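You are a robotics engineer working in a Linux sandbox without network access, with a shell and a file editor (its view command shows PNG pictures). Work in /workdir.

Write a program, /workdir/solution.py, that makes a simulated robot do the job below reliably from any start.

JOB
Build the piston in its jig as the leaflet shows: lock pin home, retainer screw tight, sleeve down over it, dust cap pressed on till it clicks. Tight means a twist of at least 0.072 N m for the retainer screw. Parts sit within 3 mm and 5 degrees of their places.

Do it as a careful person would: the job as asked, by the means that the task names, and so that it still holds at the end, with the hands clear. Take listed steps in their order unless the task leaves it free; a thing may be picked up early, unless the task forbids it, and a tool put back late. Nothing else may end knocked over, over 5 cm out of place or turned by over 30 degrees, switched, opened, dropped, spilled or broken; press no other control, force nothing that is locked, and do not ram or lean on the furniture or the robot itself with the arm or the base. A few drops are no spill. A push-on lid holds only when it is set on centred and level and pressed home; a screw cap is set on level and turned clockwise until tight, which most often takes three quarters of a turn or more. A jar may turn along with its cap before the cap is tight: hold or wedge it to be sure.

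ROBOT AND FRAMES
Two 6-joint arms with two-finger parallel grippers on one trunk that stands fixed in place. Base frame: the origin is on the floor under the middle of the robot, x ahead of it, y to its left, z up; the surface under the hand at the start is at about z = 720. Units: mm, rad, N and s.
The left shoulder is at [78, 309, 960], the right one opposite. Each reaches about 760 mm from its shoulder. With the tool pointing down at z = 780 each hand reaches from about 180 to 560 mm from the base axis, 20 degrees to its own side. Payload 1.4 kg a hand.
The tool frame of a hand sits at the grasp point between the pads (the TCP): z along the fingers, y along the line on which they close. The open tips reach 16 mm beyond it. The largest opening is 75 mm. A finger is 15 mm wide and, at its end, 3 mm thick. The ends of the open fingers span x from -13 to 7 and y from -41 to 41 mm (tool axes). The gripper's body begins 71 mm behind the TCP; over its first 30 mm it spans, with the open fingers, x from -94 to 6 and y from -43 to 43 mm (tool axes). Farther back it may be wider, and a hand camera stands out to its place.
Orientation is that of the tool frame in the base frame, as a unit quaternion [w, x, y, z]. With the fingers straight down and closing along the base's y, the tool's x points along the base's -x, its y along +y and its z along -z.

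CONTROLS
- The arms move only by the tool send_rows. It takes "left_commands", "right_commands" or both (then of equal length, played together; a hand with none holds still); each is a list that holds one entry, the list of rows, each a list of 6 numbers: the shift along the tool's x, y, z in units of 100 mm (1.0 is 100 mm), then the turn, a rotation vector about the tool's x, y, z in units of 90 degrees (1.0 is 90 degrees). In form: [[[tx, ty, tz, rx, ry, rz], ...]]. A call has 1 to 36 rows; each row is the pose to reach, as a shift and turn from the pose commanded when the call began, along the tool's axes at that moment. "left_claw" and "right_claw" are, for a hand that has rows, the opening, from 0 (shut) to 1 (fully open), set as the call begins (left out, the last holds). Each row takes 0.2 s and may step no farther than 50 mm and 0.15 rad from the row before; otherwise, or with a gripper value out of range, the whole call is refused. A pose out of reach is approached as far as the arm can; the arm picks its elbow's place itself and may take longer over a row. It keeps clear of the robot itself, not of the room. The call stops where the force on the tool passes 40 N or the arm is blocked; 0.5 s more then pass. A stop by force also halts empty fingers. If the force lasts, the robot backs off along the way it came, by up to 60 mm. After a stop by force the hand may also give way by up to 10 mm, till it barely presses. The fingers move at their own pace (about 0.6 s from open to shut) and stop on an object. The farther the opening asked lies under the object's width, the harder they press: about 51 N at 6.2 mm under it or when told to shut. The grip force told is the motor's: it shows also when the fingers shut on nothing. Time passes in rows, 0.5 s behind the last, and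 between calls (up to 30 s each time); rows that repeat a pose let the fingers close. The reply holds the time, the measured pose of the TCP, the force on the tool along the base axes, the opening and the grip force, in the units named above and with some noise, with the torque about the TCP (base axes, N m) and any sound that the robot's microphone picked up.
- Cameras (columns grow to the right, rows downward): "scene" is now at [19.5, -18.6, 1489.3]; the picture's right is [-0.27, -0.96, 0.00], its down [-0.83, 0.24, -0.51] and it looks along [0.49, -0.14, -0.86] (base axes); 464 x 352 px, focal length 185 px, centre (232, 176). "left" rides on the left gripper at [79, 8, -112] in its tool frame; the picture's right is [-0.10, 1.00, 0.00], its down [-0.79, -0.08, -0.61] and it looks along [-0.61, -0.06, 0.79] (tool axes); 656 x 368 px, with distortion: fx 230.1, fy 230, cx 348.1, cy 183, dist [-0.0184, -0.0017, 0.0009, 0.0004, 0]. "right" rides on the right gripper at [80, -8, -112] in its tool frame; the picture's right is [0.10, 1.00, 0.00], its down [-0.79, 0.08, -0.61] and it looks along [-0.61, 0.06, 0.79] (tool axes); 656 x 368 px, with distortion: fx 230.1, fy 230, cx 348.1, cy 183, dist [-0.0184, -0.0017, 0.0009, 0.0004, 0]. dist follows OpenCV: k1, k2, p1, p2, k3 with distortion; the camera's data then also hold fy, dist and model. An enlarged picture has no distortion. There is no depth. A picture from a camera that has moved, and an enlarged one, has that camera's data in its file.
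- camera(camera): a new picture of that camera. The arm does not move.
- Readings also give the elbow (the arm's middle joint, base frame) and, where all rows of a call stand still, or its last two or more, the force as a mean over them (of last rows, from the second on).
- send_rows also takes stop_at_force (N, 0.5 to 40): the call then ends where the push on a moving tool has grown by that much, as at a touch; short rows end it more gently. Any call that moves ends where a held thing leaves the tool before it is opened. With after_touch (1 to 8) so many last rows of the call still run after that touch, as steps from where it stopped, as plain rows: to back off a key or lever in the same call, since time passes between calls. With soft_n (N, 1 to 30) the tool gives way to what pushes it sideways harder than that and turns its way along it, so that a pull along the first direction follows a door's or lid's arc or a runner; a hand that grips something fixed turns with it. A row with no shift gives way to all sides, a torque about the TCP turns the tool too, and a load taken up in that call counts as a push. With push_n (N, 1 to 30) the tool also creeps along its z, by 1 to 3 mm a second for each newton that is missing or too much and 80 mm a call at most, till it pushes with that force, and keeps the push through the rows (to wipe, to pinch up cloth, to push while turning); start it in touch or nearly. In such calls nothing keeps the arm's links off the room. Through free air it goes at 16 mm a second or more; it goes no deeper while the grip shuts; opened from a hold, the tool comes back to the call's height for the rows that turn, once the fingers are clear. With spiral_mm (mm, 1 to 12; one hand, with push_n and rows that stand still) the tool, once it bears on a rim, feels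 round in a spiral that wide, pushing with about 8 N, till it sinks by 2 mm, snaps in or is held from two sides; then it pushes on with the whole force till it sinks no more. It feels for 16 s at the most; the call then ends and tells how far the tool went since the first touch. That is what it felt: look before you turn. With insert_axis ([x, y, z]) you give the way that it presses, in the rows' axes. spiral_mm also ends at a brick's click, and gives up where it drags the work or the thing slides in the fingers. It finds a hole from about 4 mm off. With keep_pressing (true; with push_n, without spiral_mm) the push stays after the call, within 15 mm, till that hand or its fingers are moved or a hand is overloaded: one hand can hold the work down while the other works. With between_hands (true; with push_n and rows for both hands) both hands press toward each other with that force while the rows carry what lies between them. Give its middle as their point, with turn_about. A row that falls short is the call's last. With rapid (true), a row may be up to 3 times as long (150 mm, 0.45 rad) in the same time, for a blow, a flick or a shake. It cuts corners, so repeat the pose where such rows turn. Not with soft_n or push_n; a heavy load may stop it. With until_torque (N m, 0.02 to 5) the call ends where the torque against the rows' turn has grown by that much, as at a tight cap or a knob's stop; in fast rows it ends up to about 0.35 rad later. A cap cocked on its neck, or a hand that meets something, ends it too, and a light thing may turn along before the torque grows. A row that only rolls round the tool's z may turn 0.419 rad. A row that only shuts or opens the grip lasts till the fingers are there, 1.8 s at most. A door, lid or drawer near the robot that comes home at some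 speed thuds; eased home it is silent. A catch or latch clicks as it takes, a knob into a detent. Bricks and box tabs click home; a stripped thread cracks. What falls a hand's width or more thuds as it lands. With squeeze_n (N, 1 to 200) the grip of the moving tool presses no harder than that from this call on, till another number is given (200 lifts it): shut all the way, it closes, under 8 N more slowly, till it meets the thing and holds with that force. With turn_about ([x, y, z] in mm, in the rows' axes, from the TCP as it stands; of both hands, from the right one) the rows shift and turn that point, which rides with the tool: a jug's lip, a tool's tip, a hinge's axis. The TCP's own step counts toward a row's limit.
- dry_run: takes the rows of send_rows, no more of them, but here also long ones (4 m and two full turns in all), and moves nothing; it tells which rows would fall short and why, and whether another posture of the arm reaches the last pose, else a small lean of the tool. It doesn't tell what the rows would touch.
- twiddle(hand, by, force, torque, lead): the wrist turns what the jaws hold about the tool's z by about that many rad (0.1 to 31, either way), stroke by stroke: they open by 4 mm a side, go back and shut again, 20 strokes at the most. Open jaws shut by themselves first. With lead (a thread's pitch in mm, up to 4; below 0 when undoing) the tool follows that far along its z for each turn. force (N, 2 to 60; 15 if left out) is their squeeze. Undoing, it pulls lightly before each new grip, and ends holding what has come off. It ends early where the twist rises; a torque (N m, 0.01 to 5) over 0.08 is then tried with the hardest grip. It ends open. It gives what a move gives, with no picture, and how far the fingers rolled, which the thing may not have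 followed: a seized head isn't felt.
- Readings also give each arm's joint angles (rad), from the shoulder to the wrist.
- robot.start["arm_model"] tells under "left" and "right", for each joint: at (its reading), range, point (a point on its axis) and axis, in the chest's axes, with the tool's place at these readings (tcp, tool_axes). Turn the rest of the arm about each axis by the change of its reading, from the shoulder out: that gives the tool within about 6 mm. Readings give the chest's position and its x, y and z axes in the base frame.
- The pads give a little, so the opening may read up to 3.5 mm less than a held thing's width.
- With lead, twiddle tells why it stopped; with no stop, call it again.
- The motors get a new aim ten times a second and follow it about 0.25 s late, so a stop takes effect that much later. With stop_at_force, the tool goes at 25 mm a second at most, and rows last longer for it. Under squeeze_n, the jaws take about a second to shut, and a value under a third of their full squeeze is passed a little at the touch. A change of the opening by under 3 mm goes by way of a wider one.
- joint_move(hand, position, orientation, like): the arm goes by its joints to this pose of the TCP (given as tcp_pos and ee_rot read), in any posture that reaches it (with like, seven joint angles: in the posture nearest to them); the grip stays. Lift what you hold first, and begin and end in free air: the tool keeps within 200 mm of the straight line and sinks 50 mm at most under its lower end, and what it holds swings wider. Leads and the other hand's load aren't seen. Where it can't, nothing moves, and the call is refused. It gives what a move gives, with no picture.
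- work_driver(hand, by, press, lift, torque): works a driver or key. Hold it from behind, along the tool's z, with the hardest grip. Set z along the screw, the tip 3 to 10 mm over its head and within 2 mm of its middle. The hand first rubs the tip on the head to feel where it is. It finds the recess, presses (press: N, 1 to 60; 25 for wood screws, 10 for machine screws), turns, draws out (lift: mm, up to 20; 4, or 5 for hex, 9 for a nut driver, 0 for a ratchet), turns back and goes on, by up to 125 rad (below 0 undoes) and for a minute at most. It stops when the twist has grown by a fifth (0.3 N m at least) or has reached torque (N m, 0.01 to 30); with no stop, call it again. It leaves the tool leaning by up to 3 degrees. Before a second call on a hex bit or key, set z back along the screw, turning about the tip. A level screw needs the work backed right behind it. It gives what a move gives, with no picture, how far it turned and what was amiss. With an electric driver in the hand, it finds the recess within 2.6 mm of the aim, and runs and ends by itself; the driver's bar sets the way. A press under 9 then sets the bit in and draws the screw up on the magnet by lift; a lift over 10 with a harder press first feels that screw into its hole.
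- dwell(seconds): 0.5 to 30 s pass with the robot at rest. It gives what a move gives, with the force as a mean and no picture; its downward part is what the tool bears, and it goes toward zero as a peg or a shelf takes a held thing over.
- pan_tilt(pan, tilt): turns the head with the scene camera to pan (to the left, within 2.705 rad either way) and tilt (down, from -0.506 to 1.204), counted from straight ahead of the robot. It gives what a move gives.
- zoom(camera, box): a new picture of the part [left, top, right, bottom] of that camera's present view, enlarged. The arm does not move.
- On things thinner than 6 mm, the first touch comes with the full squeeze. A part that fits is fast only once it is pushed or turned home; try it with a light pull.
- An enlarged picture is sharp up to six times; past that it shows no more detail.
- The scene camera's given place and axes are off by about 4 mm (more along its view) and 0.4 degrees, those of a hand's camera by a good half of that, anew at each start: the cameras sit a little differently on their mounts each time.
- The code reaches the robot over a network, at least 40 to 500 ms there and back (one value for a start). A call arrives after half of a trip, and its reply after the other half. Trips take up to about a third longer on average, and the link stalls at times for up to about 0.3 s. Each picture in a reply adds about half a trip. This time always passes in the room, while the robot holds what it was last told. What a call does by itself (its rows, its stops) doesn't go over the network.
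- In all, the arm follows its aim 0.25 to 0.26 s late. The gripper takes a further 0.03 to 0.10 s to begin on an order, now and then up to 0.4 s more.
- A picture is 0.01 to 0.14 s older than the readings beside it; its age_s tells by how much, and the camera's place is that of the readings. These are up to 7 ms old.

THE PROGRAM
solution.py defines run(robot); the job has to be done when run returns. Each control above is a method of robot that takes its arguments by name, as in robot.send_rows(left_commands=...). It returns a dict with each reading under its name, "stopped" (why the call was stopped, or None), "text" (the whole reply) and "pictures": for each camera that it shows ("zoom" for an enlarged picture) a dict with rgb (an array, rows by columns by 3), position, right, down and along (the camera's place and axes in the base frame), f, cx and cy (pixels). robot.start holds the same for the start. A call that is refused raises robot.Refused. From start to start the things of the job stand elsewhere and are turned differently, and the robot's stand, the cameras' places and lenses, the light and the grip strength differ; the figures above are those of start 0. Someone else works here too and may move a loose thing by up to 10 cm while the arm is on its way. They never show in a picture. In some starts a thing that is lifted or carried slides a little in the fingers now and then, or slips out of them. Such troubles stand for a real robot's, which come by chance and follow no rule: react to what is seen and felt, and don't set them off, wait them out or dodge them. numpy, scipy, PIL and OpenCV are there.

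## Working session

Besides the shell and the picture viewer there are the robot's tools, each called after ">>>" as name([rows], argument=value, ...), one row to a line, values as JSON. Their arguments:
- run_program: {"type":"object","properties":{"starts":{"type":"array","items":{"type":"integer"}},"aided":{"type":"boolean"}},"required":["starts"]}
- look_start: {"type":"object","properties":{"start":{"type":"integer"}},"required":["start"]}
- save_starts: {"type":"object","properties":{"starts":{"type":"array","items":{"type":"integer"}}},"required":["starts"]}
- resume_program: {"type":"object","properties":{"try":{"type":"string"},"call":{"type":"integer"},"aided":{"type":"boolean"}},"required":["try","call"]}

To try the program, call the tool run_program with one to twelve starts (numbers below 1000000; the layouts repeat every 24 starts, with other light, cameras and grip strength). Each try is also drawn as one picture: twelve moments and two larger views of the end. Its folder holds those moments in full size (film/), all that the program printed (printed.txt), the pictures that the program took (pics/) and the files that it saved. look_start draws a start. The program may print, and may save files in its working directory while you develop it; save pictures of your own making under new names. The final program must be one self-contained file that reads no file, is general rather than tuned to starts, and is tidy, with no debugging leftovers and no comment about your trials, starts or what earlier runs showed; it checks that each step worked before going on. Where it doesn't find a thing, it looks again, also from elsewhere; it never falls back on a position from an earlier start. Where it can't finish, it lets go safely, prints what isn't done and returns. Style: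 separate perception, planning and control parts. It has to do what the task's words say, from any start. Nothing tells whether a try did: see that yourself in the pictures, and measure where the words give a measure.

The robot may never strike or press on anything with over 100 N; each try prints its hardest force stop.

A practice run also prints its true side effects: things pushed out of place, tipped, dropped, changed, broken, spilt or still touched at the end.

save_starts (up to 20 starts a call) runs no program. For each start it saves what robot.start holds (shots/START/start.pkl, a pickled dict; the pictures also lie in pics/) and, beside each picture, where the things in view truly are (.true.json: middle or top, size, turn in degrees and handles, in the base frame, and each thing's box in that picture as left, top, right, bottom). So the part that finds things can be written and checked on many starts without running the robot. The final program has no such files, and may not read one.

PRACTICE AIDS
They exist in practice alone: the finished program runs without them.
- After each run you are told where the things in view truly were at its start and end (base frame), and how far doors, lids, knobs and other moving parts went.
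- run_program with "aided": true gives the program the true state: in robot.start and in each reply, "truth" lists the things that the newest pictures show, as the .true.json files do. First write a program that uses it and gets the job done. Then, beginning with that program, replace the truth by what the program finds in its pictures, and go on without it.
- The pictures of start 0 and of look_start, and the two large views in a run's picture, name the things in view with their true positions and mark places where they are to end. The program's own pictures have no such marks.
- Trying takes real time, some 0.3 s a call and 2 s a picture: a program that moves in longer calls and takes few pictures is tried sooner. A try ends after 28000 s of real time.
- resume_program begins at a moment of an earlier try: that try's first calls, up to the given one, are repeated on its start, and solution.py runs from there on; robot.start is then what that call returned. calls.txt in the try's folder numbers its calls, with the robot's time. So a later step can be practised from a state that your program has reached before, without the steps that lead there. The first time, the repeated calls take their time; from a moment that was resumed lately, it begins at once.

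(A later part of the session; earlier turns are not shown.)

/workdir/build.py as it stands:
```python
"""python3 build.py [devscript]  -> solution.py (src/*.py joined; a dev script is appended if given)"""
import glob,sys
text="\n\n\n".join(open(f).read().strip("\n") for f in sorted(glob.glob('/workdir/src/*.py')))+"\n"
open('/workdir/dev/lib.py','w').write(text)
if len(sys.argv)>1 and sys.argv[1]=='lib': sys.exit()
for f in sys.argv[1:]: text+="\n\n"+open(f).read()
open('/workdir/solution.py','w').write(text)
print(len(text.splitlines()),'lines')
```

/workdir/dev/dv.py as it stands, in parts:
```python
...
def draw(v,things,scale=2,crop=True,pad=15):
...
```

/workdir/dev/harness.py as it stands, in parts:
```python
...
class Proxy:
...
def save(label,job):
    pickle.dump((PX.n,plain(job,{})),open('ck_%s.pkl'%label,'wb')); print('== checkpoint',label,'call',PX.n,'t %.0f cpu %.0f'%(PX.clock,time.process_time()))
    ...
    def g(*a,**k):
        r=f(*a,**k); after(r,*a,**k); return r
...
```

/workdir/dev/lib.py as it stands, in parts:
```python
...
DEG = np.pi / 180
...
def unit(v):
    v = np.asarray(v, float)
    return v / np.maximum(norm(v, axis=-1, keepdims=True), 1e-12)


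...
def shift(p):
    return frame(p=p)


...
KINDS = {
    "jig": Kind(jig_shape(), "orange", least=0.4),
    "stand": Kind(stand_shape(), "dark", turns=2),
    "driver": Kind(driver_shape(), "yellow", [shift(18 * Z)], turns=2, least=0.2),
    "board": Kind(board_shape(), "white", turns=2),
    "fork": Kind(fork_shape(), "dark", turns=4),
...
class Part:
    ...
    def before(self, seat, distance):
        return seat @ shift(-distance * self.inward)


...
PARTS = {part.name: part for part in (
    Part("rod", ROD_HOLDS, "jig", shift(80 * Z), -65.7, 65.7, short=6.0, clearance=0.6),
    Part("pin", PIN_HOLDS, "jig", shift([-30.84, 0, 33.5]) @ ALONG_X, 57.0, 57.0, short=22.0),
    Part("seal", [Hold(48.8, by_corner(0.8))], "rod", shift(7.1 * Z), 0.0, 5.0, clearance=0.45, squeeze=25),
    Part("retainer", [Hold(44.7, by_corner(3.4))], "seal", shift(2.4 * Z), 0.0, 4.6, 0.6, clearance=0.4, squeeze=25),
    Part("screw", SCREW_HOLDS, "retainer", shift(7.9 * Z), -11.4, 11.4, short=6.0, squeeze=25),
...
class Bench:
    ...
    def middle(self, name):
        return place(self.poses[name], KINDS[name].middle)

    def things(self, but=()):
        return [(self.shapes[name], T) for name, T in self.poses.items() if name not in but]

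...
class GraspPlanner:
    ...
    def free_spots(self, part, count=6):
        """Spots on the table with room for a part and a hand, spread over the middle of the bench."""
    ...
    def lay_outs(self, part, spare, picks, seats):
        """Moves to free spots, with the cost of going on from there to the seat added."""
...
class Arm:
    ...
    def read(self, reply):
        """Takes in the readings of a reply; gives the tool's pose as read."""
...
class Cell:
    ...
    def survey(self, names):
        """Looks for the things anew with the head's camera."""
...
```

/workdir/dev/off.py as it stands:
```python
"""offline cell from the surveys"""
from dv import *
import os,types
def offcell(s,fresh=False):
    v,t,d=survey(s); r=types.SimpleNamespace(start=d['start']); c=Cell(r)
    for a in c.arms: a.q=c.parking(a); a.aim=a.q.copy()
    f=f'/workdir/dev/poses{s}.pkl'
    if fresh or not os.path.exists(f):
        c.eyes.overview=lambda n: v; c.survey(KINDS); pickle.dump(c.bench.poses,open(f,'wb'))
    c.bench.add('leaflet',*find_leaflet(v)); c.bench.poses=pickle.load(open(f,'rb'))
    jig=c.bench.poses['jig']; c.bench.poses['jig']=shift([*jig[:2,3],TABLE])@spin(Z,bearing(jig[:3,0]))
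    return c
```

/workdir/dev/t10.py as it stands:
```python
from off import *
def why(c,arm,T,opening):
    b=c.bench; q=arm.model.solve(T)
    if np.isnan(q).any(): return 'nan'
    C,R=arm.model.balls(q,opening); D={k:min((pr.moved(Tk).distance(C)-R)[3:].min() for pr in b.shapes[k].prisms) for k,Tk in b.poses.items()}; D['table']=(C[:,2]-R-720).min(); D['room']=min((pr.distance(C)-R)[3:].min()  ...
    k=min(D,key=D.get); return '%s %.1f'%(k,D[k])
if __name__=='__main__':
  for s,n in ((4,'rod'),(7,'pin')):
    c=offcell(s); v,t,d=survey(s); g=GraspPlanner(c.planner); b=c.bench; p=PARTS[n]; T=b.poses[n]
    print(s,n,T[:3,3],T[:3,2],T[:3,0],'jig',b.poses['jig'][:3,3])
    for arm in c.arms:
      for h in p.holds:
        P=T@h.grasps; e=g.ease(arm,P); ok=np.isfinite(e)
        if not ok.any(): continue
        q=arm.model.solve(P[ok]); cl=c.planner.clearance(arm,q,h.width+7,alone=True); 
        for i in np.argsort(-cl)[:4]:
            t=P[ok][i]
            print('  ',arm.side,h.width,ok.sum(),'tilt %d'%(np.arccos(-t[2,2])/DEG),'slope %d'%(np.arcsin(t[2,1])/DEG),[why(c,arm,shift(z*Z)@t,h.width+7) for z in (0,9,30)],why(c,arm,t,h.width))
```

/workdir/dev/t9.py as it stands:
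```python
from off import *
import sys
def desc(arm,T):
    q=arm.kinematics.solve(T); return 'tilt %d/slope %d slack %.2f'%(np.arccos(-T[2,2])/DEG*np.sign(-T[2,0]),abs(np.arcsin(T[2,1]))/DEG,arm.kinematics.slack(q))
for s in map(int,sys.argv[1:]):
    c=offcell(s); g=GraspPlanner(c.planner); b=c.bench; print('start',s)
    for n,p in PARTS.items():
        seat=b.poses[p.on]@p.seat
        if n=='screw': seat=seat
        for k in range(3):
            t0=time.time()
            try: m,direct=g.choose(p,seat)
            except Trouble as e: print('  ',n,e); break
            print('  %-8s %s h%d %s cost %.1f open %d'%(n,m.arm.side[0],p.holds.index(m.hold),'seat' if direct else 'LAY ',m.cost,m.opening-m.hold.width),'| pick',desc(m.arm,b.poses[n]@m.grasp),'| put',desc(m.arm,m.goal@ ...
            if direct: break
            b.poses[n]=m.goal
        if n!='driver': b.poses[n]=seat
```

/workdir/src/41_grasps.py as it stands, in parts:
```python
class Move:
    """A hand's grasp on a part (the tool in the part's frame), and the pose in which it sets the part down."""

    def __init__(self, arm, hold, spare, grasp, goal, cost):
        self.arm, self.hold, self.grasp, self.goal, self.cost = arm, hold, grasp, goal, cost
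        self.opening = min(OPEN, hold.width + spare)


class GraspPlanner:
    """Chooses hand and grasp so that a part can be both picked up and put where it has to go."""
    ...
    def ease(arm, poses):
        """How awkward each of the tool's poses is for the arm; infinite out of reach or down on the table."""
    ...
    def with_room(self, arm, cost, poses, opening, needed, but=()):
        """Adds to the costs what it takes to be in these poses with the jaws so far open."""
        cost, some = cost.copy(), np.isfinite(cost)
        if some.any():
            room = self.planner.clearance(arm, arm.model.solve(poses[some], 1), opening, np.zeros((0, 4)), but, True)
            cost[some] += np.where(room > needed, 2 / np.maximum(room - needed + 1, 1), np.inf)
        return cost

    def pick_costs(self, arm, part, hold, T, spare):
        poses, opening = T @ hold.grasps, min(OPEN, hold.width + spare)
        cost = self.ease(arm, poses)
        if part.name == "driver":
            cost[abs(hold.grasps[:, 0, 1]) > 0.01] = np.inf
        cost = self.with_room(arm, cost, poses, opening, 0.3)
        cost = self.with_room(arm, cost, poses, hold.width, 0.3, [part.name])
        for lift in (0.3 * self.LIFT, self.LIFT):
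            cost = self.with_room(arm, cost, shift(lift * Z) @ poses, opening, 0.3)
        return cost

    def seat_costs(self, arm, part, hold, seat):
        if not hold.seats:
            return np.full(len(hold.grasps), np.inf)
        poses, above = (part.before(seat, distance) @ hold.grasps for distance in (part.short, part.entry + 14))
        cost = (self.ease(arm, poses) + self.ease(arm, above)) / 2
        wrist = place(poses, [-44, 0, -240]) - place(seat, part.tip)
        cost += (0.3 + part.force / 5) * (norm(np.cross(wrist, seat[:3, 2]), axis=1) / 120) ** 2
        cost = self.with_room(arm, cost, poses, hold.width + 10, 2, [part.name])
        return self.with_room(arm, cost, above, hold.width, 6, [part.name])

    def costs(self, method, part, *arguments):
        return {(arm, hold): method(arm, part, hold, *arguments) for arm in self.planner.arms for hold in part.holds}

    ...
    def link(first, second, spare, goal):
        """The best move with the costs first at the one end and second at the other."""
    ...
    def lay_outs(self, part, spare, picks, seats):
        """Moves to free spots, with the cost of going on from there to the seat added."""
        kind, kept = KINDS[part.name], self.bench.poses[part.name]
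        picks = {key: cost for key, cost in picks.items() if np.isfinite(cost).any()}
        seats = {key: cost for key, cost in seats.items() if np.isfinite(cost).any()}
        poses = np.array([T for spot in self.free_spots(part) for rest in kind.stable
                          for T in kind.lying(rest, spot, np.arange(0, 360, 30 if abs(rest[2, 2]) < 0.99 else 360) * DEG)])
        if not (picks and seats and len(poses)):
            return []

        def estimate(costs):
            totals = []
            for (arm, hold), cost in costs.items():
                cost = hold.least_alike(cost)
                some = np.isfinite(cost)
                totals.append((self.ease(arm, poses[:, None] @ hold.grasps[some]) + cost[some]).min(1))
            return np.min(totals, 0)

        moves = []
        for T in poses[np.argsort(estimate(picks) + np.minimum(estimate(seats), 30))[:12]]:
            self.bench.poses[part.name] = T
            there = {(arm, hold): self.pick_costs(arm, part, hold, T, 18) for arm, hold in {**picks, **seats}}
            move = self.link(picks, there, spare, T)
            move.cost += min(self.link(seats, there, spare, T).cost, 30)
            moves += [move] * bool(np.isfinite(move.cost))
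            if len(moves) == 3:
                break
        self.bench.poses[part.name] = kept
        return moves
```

```bash
cd /workdir; python3 - <<'E'
import re
p='src/41_grasps.py'; s=open(p).read()
s=s.replace('''        for lift in (0.3 * self.LIFT, self.LIFT):
            cost = self.with_room(arm, cost, shift(lift * Z) @ poses, opening, 0.3)
''','''        for lift in (0.3 * self.LIFT, self.LIFT):
            cost = self.with_room(arm, cost, raised(poses, lift), opening, 0.3)
''')
s=s.replace('''class Move:''','''def raised(T, height):
    """The tool's pose moved as straight up as it can be without a step toward either jaw."""
    jaws = T[..., :3, 1]
    return shift(height * unit(Z - jaws[..., 2:] * jaws)) @ T


class Move:''')
open(p,'w').write(s)
E
python3 build.py lib; cd dev; python3 t9.py 4 7; cat > t11.py <<'E'
from off import *
c=offcell(7); g=GraspPlanner(c.planner); b=c.bench; p=PARTS['pin']
b.poses['rod']=b.poses['jig']@PARTS['rod'].seat
for spare in (18,11,7):
    picks=g.costs(g.pick_costs,p,b.poses['pin'],spare); print(spare,[(np.isfinite(v).sum(),v.min()) for v in picks.values()])
E
python3 t11.py
```

```text
start 4
   rod no hand can get at the rod
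  pin      l h0 seat cost 3.2 open 17 | pick tilt 26/slope 0 slack 1.06 | put tilt 36/slope 0 slack 0.57 0.2s
  seal     r h0 seat cost 1.9 open 18 | pick tilt 19/slope 0 slack 0.94 | put tilt 19/slope 0 slack 0.80 0.2s
  retainer r h0 seat cost 2.5 open 18 | pick tilt 19/slope 0 slack 0.93 | put tilt 19/slope 0 slack 0.79 0.2s
  screw    r h0 seat cost 2.1 open 18 | pick tilt 30/slope 0 slack 1.26 | put tilt 30/slope 0 slack 1.13 0.1s
  driver   r h0 seat cost 2.0 open 18 | pick tilt 39/slope 0 slack 1.02 | put tilt 40/slope 0 slack 0.98 0.1s
  sleeve   l h0 seat cost 2.3 open 15 | pick tilt 40/slope 0 slack 0.81 | put tilt 40/slope 0 slack 0.64 0.2s
  cap      r h0 seat cost 3.4 open 17 | pick tilt 35/slope 0 slack 0.78 | put tilt 35/slope 0 slack 1.24 0.2s
start 7
  rod      l h0 LAY  cost 5.8 open 17 | pick tilt 9/slope 0 slack 0.75 | put tilt 10/slope 0 slack 0.78 0.8s
  rod      l h0 seat cost 3.7 open 17 | pick tilt -30/slope 9 slack 0.80 | put tilt 56/slope 0 slack 0.72 0.2s
   pin no hand can get at the pin
  seal     r h0 seat cost 1.9 open 18 | pick tilt 15/slope 0 slack 1.08 | put tilt 14/slope 0 slack 0.72 0.2s
  retainer r h0 seat cost 2.4 open 18 | pick tilt 14/slope 0 slack 1.01 | put tilt 14/slope 0 slack 0.70 0.2s
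  screw    r h0 seat cost 1.9 open 18 | pick tilt 20/slope 0 slack 1.16 | put tilt 19/slope 0 slack 0.86 0.3s
  driver   r h0 seat cost 1.9 open 18 | pick tilt 40/slope 0 slack 1.07 | put tilt 40/slope 0 slack 1.03 0.1s
  sleeve   r h0 seat cost 1.6 open 15 | pick tilt 15/slope 0 slack 1.07 | put tilt 14/slope 0 slack 0.69 0.3s
  cap      r h0 seat cost 3.1 open 17 | pick tilt 20/slope 0 slack 1.21 | put tilt 19/slope 0 slack 0.81 0.3s
18 [(np.int64(0), np.float64(inf)), (np.int64(1), np.float64(3.2209430779785557)), (np.int64(1), np.float64(2.309604404195355)), (np.int64(0), np.float64(inf))]
11 [(np.int64(0), np.float64(inf)), (np.int64(1), np.float64(3.227088493414334)), (np.int64(3), np.float64(2.420321564494232)), (np.int64(0), np.float64(inf))]
7 [(np.int64(0), np.float64(inf)), (np.int64(1), np.float64(3.291669686540883)), (np.int64(3), np.float64(2.5628519680577155)), (np.int64(0), np.float64(inf))]
```

```bash
cd /workdir/dev; cat > t11.py <<'E'
from off import *
for s,n in ((7,'pin'),(4,'rod')):
  c=offcell(s); g=GraspPlanner(c.planner); b=c.bench; p=PARTS[n]
  if n=='pin': b.poses['rod']=b.poses['jig']@PARTS['rod'].seat
  seats=g.costs(g.seat_costs,p,b.poses['jig']@p.seat); print('seats',[(np.isfinite(v).sum(),v.min()) for v in seats.values()]); print(g.free_spots(p),len(KINDS[n].stable))
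  for spare in (18,11,7):
    picks=g.costs(g.pick_costs,p,b.poses[n],spare); print(spare,[(int(np.isfinite(v).sum()),round(v.min(),1), k[1].alike[np.isfinite(v)]) for k,v in picks.items()])
    print([m.cost for m in g.lay_outs(p,spare,picks,seats)])
E
python3 t11.py
```

```text
seats [(np.int64(0), np.float64(inf)), (np.int64(0), np.float64(inf)), (np.int64(0), np.float64(inf)), (np.int64(0), np.float64(inf))]
[array([400., 140., 730.]), array([400., 220., 730.]), array([400., 300., 730.]), array([480., 180., 730.]), array([320., 200., 730.]), array([480., 260., 730.])] 1
18 [(0, np.float64(inf), array([], dtype=int64)), (1, np.float64(3.2), array([360])), (1, np.float64(2.3), array([7920])), (0, np.float64(inf), array([], dtype=int64))]
[]
11 [(0, np.float64(inf), array([], dtype=int64)), (1, np.float64(3.2), array([360])), (3, np.float64(2.4), array([7920, 7920, 8280])), (0, np.float64(inf), array([], dtype=int64))]
[]
7 [(0, np.float64(inf), array([], dtype=int64)), (1, np.float64(3.3), array([360])), (3, np.float64(2.6), array([7920, 7920, 8280])), (0, np.float64(inf), array([], dtype=int64))]
[]
seats [(np.int64(65), np.float64(1.4777618793010714)), (np.int64(0), np.float64(inf)), (np.int64(0), np.float64(inf)), (np.int64(0), np.float64(inf)), (np.int64(154), np.float64(0.9455143918299092)), (np.int64(0), np.float64(inf)), (np.int64(0), np.float64(inf)), (np.int64(0), np.float64(inf))]
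[array([300., -40., 730.]), array([400., 220., 730.]), array([ 340., -120.,  730.]), array([340., 120., 730.]), array([320., 200., 730.]), array([300.,  40., 730.])] 2
18 [(0, np.float64(inf), array([], dtype=int64)), (0, np.float64(inf), array([], dtype=int64)), (0, np.float64(inf), array([], dtype=int64)), (0, np.float64(inf), array([], dtype=int64)), (0, np.float64(inf), array([], dtype=int64)), (0, np.float64(inf), array([], dtype=int64)), (0, np.float64(inf), array([], dtype=int64)), (0, np.float64(inf), array([], dtype=int64))]
[]
11 [(2, np.float64(4.7), array([9420, 9780])), (0, np.float64(inf), array([], dtype=int64)), (0, np.float64(inf), array([], dtype=int64)), (0, np.float64(inf), array([], dtype=int64)), (0, np.float64(inf), array([], dtype=int64)), (0, np.float64(inf), array([], dtype=int64)), (0, np.float64(inf), array([], dtype=int64)), (0, np.float64(inf), array([], dtype=int64))]
[]
7 [(2, np.float64(4.4), array([9420, 9780])), (0, np.float64(inf), array([], dtype=int64)), (0, np.float64(inf), array([], dtype=int64)), (0, np.float64(inf), array([], dtype=int64)), (0, np.float64(inf), array([], dtype=int64)), (0, np.float64(inf), array([], dtype=int64)), (0, np.float64(inf), array([], dtype=int64)), (0, np.float64(inf), array([], dtype=int64))]
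[]
```

```bash
cd /workdir; python3 - <<'E'
p='src/41_grasps.py'; s=open(p).read()
s=s.replace('''            there = {(arm, hold): self.pick_costs(arm, part, hold, T, 18) for arm, hold in {**picks, **seats}}
            move = self.link(picks, there, spare, T)
            move.cost += min(self.link(seats, there, spare, T).cost, 30)
            moves += [move] * bool(np.isfinite(move.cost))
''','''            move = self.link(picks, {key: self.pick_costs(*key, part, T, spare) for key in picks}, spare, T)
            if np.isfinite(move.cost):
                again = {key: self.pick_costs(*key, part, T, 18) for key in seats}
                move.cost += min(self.link(seats, again, spare, T).cost, 30)
                moves.append(move)
''')
s=s.replace("def pick_costs(self, arm, part, hold,","def pick_costs(self, arm, hold, part,").replace("def seat_costs(self, arm, part, hold,","def seat_costs(self, arm, hold, part,").replace("method(arm, part, hold, *arguments)","method(arm, hold, part, *arguments)")
open(p,'w').write(s)
E
python3 build.py lib; cd dev; python3 t9.py 4 | head -4;  cat > t11.py <<'E'
from t10 import *
c=offcell(7); g=GraspPlanner(c.planner); b=c.bench; p=PARTS['pin']
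b.poses['rod']=b.poses['jig']@PARTS['rod'].seat
print({n:b.middle(n).round() for n in KINDS})
seat=b.poses['jig']@p.seat; h=p.holds[0]
for arm in c.arms:
    P=p.before(seat,p.short)@h.grasps; A=p.before(seat,p.entry+14)@h.grasps; e=g.ease(arm,P)+g.ease(arm,A)
    for i in np.argsort(e)[:8]:
        t=P[i]; print(arm.side,'%.1f tilt %d slope %d'%(e[i],np.arccos(-t[2,2])/DEG,np.arcsin(t[2,1])/DEG),why(c,arm,t,h.width+10),why(c,arm,A[i],h.width))
v,t,d=survey(7); draw(v,b.things(['leaflet']),1,False).save('/tmp/a.png')
E
python3 t11.py
```

```text
start 4
  rod      l h0 LAY  cost 12.7 open 11 | pick tilt 57/slope 29 slack 0.46 | put tilt 57/slope 29 slack 0.74 1.3s
  rod      r h0 seat cost 3.8 open 17 | pick tilt -45/slope 0 slack 0.58 | put tilt 40/slope 0 slack 0.68 0.3s
  pin      l h0 seat cost 3.2 open 17 | pick tilt 26/slope 0 slack 1.06 | put tilt 36/slope 0 slack 0.57 0.2s
{'jig': array([ 514., -140.,  760.]), 'stand': array([ 599., -389.,  754.]), 'driver': array([ 597., -388.,  842.]), 'board': array([ 416., -386.,  726.]), 'fork': array([580.,  60., 757.]), 'rest': array([466.,  20., 722.]), 'cap': array([294.,  57., 728.]), 'sleeve': array([ 394., -144.,  746.]), 'seal': array([ 428., -365.,  745.]), 'retainer': array([ 391., -436.,  745.]), 'pin': array([639., -78., 729.]), 'rod': array([ 520., -140.,  773.]), 'screw': array([457., -44., 727.])}
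left 1.6 tilt 30 slope -10 sleeve 14.1 sleeve -16.8
left 1.6 tilt 37 slope -10 sleeve 10.8 sleeve -16.3
left 1.8 tilt 36 slope 0 sleeve 10.9 sleeve -18.1
left 1.8 tilt 43 slope 0 sleeve 7.9 sleeve -18.7
left 1.9 tilt 24 slope -10 jig 14.9 sleeve -17.3
left 1.9 tilt 43 slope -10 sleeve 7.7 sleeve -16.3
left 2.1 tilt 50 slope 0 sleeve 3.3 sleeve -18.7
left 2.3 tilt 50 slope -10 sleeve 4.9 sleeve -16.8
right 0.6 tilt 14 slope 0 jig 13.2 sleeve -18.4
right 0.6 tilt 7 slope 0 jig 8.3 sleeve -18.7
right 0.6 tilt 21 slope 0 sleeve 17.3 sleeve -18.0
right 0.7 tilt 0 slope 0 jig 3.4 sleeve -19.0
right 0.8 tilt 29 slope 0 sleeve 14.1 sleeve -17.6
right 0.9 tilt 12 slope 10 jig 6.3 sleeve -19.6
right 0.9 tilt 17 slope 10 jig 11.1 sleeve -19.3
right 1.0 tilt 6 slope 0 rod -3.5 sleeve -19.3
```

View /tmp/a.png

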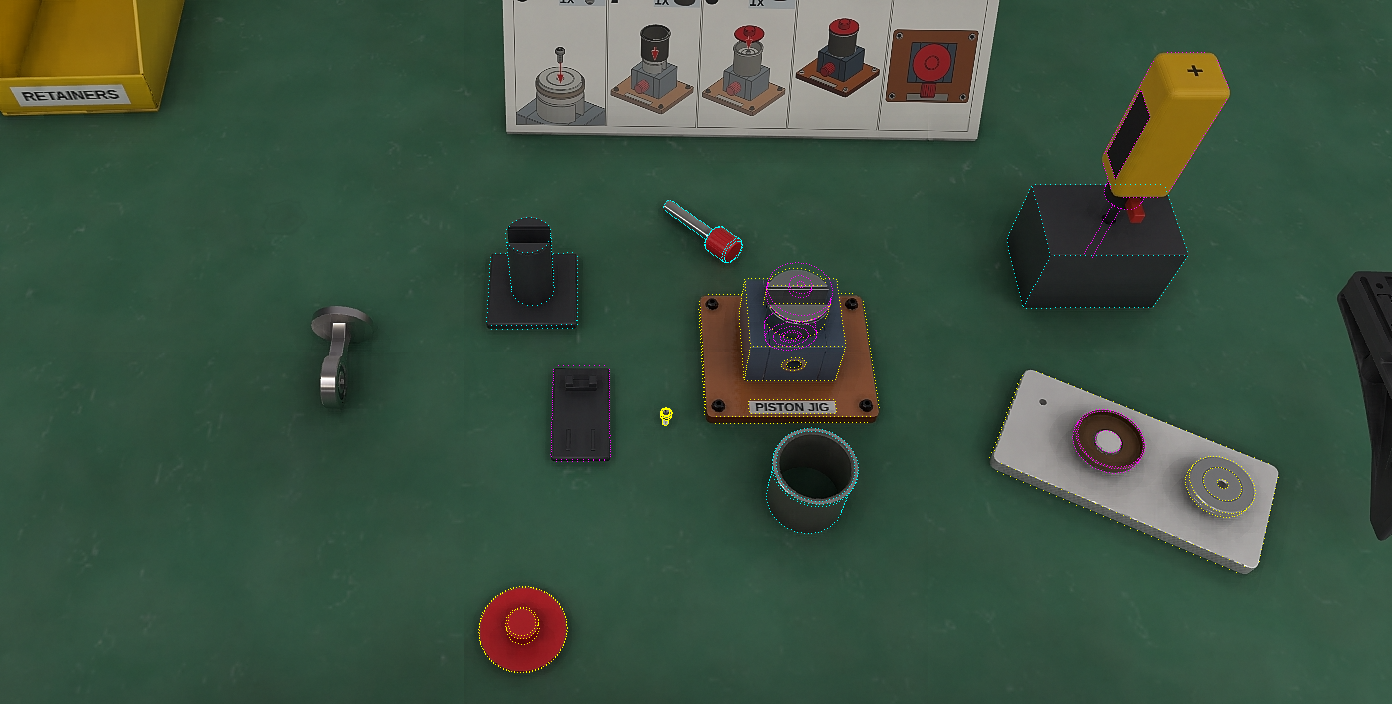

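```bash
cd /workdir/dev; python3 t9.py 0 1 2 3 5 6 8 9 10 11 | grep -v -E "seal|retainer|screw|cap|driver|sleeve"
```

```text
start 0
  rod      r h0 seat cost 4.0 open 17 | pick tilt -46/slope 4 slack 0.56 | put tilt 40/slope 0 slack 0.66 0.4s
  pin      l h0 seat cost 3.8 open 17 | pick tilt 28/slope 0 slack 0.84 | put tilt 37/slope 10 slack 0.44 0.2s
start 1
  rod      r h0 seat cost 3.1 open 17 | pick tilt -26/slope 1 slack 0.63 | put tilt 48/slope 0 slack 1.18 0.2s
  pin      r h0 LAY  cost 6.1 open 17 | pick tilt 4/slope 0 slack 0.90 | put tilt 6/slope 0 slack 0.53 0.6s
  pin      r h0 seat cost 3.4 open 17 | pick tilt 9/slope 0 slack 0.58 | put tilt 14/slope 0 slack 0.91 0.2s
start 2
  rod      r h3 LAY  cost 7.2 open 18 | pick tilt 51/slope 3 slack 0.90 | put tilt -42/slope 15 slack 0.62 0.8s
  rod      r h0 seat cost 3.2 open 17 | pick tilt -18/slope 0 slack 0.50 | put tilt 56/slope 0 slack 0.70 0.3s
  pin      l h0 LAY  cost 6.2 open 17 | pick tilt 23/slope 0 slack 0.58 | put tilt 26/slope 0 slack 0.92 0.6s
  pin      r h0 seat cost 3.2 open 17 | pick tilt 1/slope 0 slack 0.78 | put tilt 7/slope 0 slack 0.94 0.2s
start 3
  rod      l h0 seat cost 4.5 open 17 | pick tilt 40/slope 1 slack 0.82 | put tilt -40/slope 0 slack 0.37 0.2s
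  pin      l h0 seat cost 3.2 open 17 | pick tilt 14/slope 0 slack 0.89 | put tilt 21/slope 0 slack 1.06 0.2s
start 5
  rod      r h0 seat cost 5.4 open 17 | pick tilt 27/slope 8 slack 1.11 | put tilt -59/slope 0 slack 0.26 0.2s
  pin      r h0 seat cost 3.0 open 17 | pick tilt 9/slope 0 slack 1.09 | put tilt 14/slope 0 slack 1.15 0.2s
start 6
  rod      r h0 LAY  cost 5.7 open 17 | pick tilt 18/slope 4 slack 0.85 | put tilt 18/slope 0 slack 1.14 0.9s
  rod      l h0 seat cost 3.7 open 17 | pick tilt -29/slope 0 slack 0.57 | put tilt 56/slope 0 slack 0.59 0.3s
  pin      r h0 seat cost 3.1 open 17 | pick tilt 6/slope 0 slack 0.83 | put tilt 14/slope 0 slack 1.06 0.2s
start 8
  rod      l h0 seat cost 4.8 open 17 | pick tilt -21/slope 0 slack 0.36 | put tilt 64/slope 0 slack 0.51 0.2s
  pin      r h0 seat cost 3.8 open 17 | pick tilt -1/slope 0 slack 0.34 | put tilt 7/slope 0 slack 0.79 0.2s
start 9
  rod      r h0 LAY  cost 6.1 open 17 | pick tilt -5/slope 0 slack 0.88 | put tilt -10/slope 9 slack 0.77 1.1s
  rod      r h0 seat cost 3.8 open 17 | pick tilt -45/slope 0 slack 0.62 | put tilt 40/slope 0 slack 0.66 0.2s
  pin      r h1 LAY  cost 7.4 open 17 | pick tilt 29/slope 0 slack 0.83 | put tilt 11/slope 5 slack 0.92 0.4s
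  pin      r h0 seat cost 3.0 open 17 | pick tilt 9/slope 0 slack 1.07 | put tilt 14/slope 0 slack 1.00 0.2s
start 10
  rod      l h0 seat cost 4.0 open 17 | pick tilt -31/slope 0 slack 0.41 | put tilt 56/slope 0 slack 0.49 0.3s
  pin      r h0 seat cost 4.0 open 17 | pick tilt 18/slope 9 slack 0.57 | put tilt 21/slope 0 slack 1.03 0.2s
start 11
  rod      l h0 LAY  cost 5.7 open 17 | pick tilt 34/slope 0 slack 1.01 | put tilt 34/slope 0 slack 1.22 0.7s
  rod      r h0 seat cost 3.7 open 17 | pick tilt -45/slope 0 slack 0.62 | put tilt 40/slope 0 slack 0.68 0.3s
  pin      r h1 LAY  cost 7.9 open 17 | pick tilt 20/slope 2 slack 0.27 | put tilt 11/slope 5 slack 1.03 0.6s
  pin      r h0 seat cost 3.1 open 17 | pick tilt 9/slope 0 slack 1.09 | put tilt 14/slope 0 slack 0.93 0.2s
```

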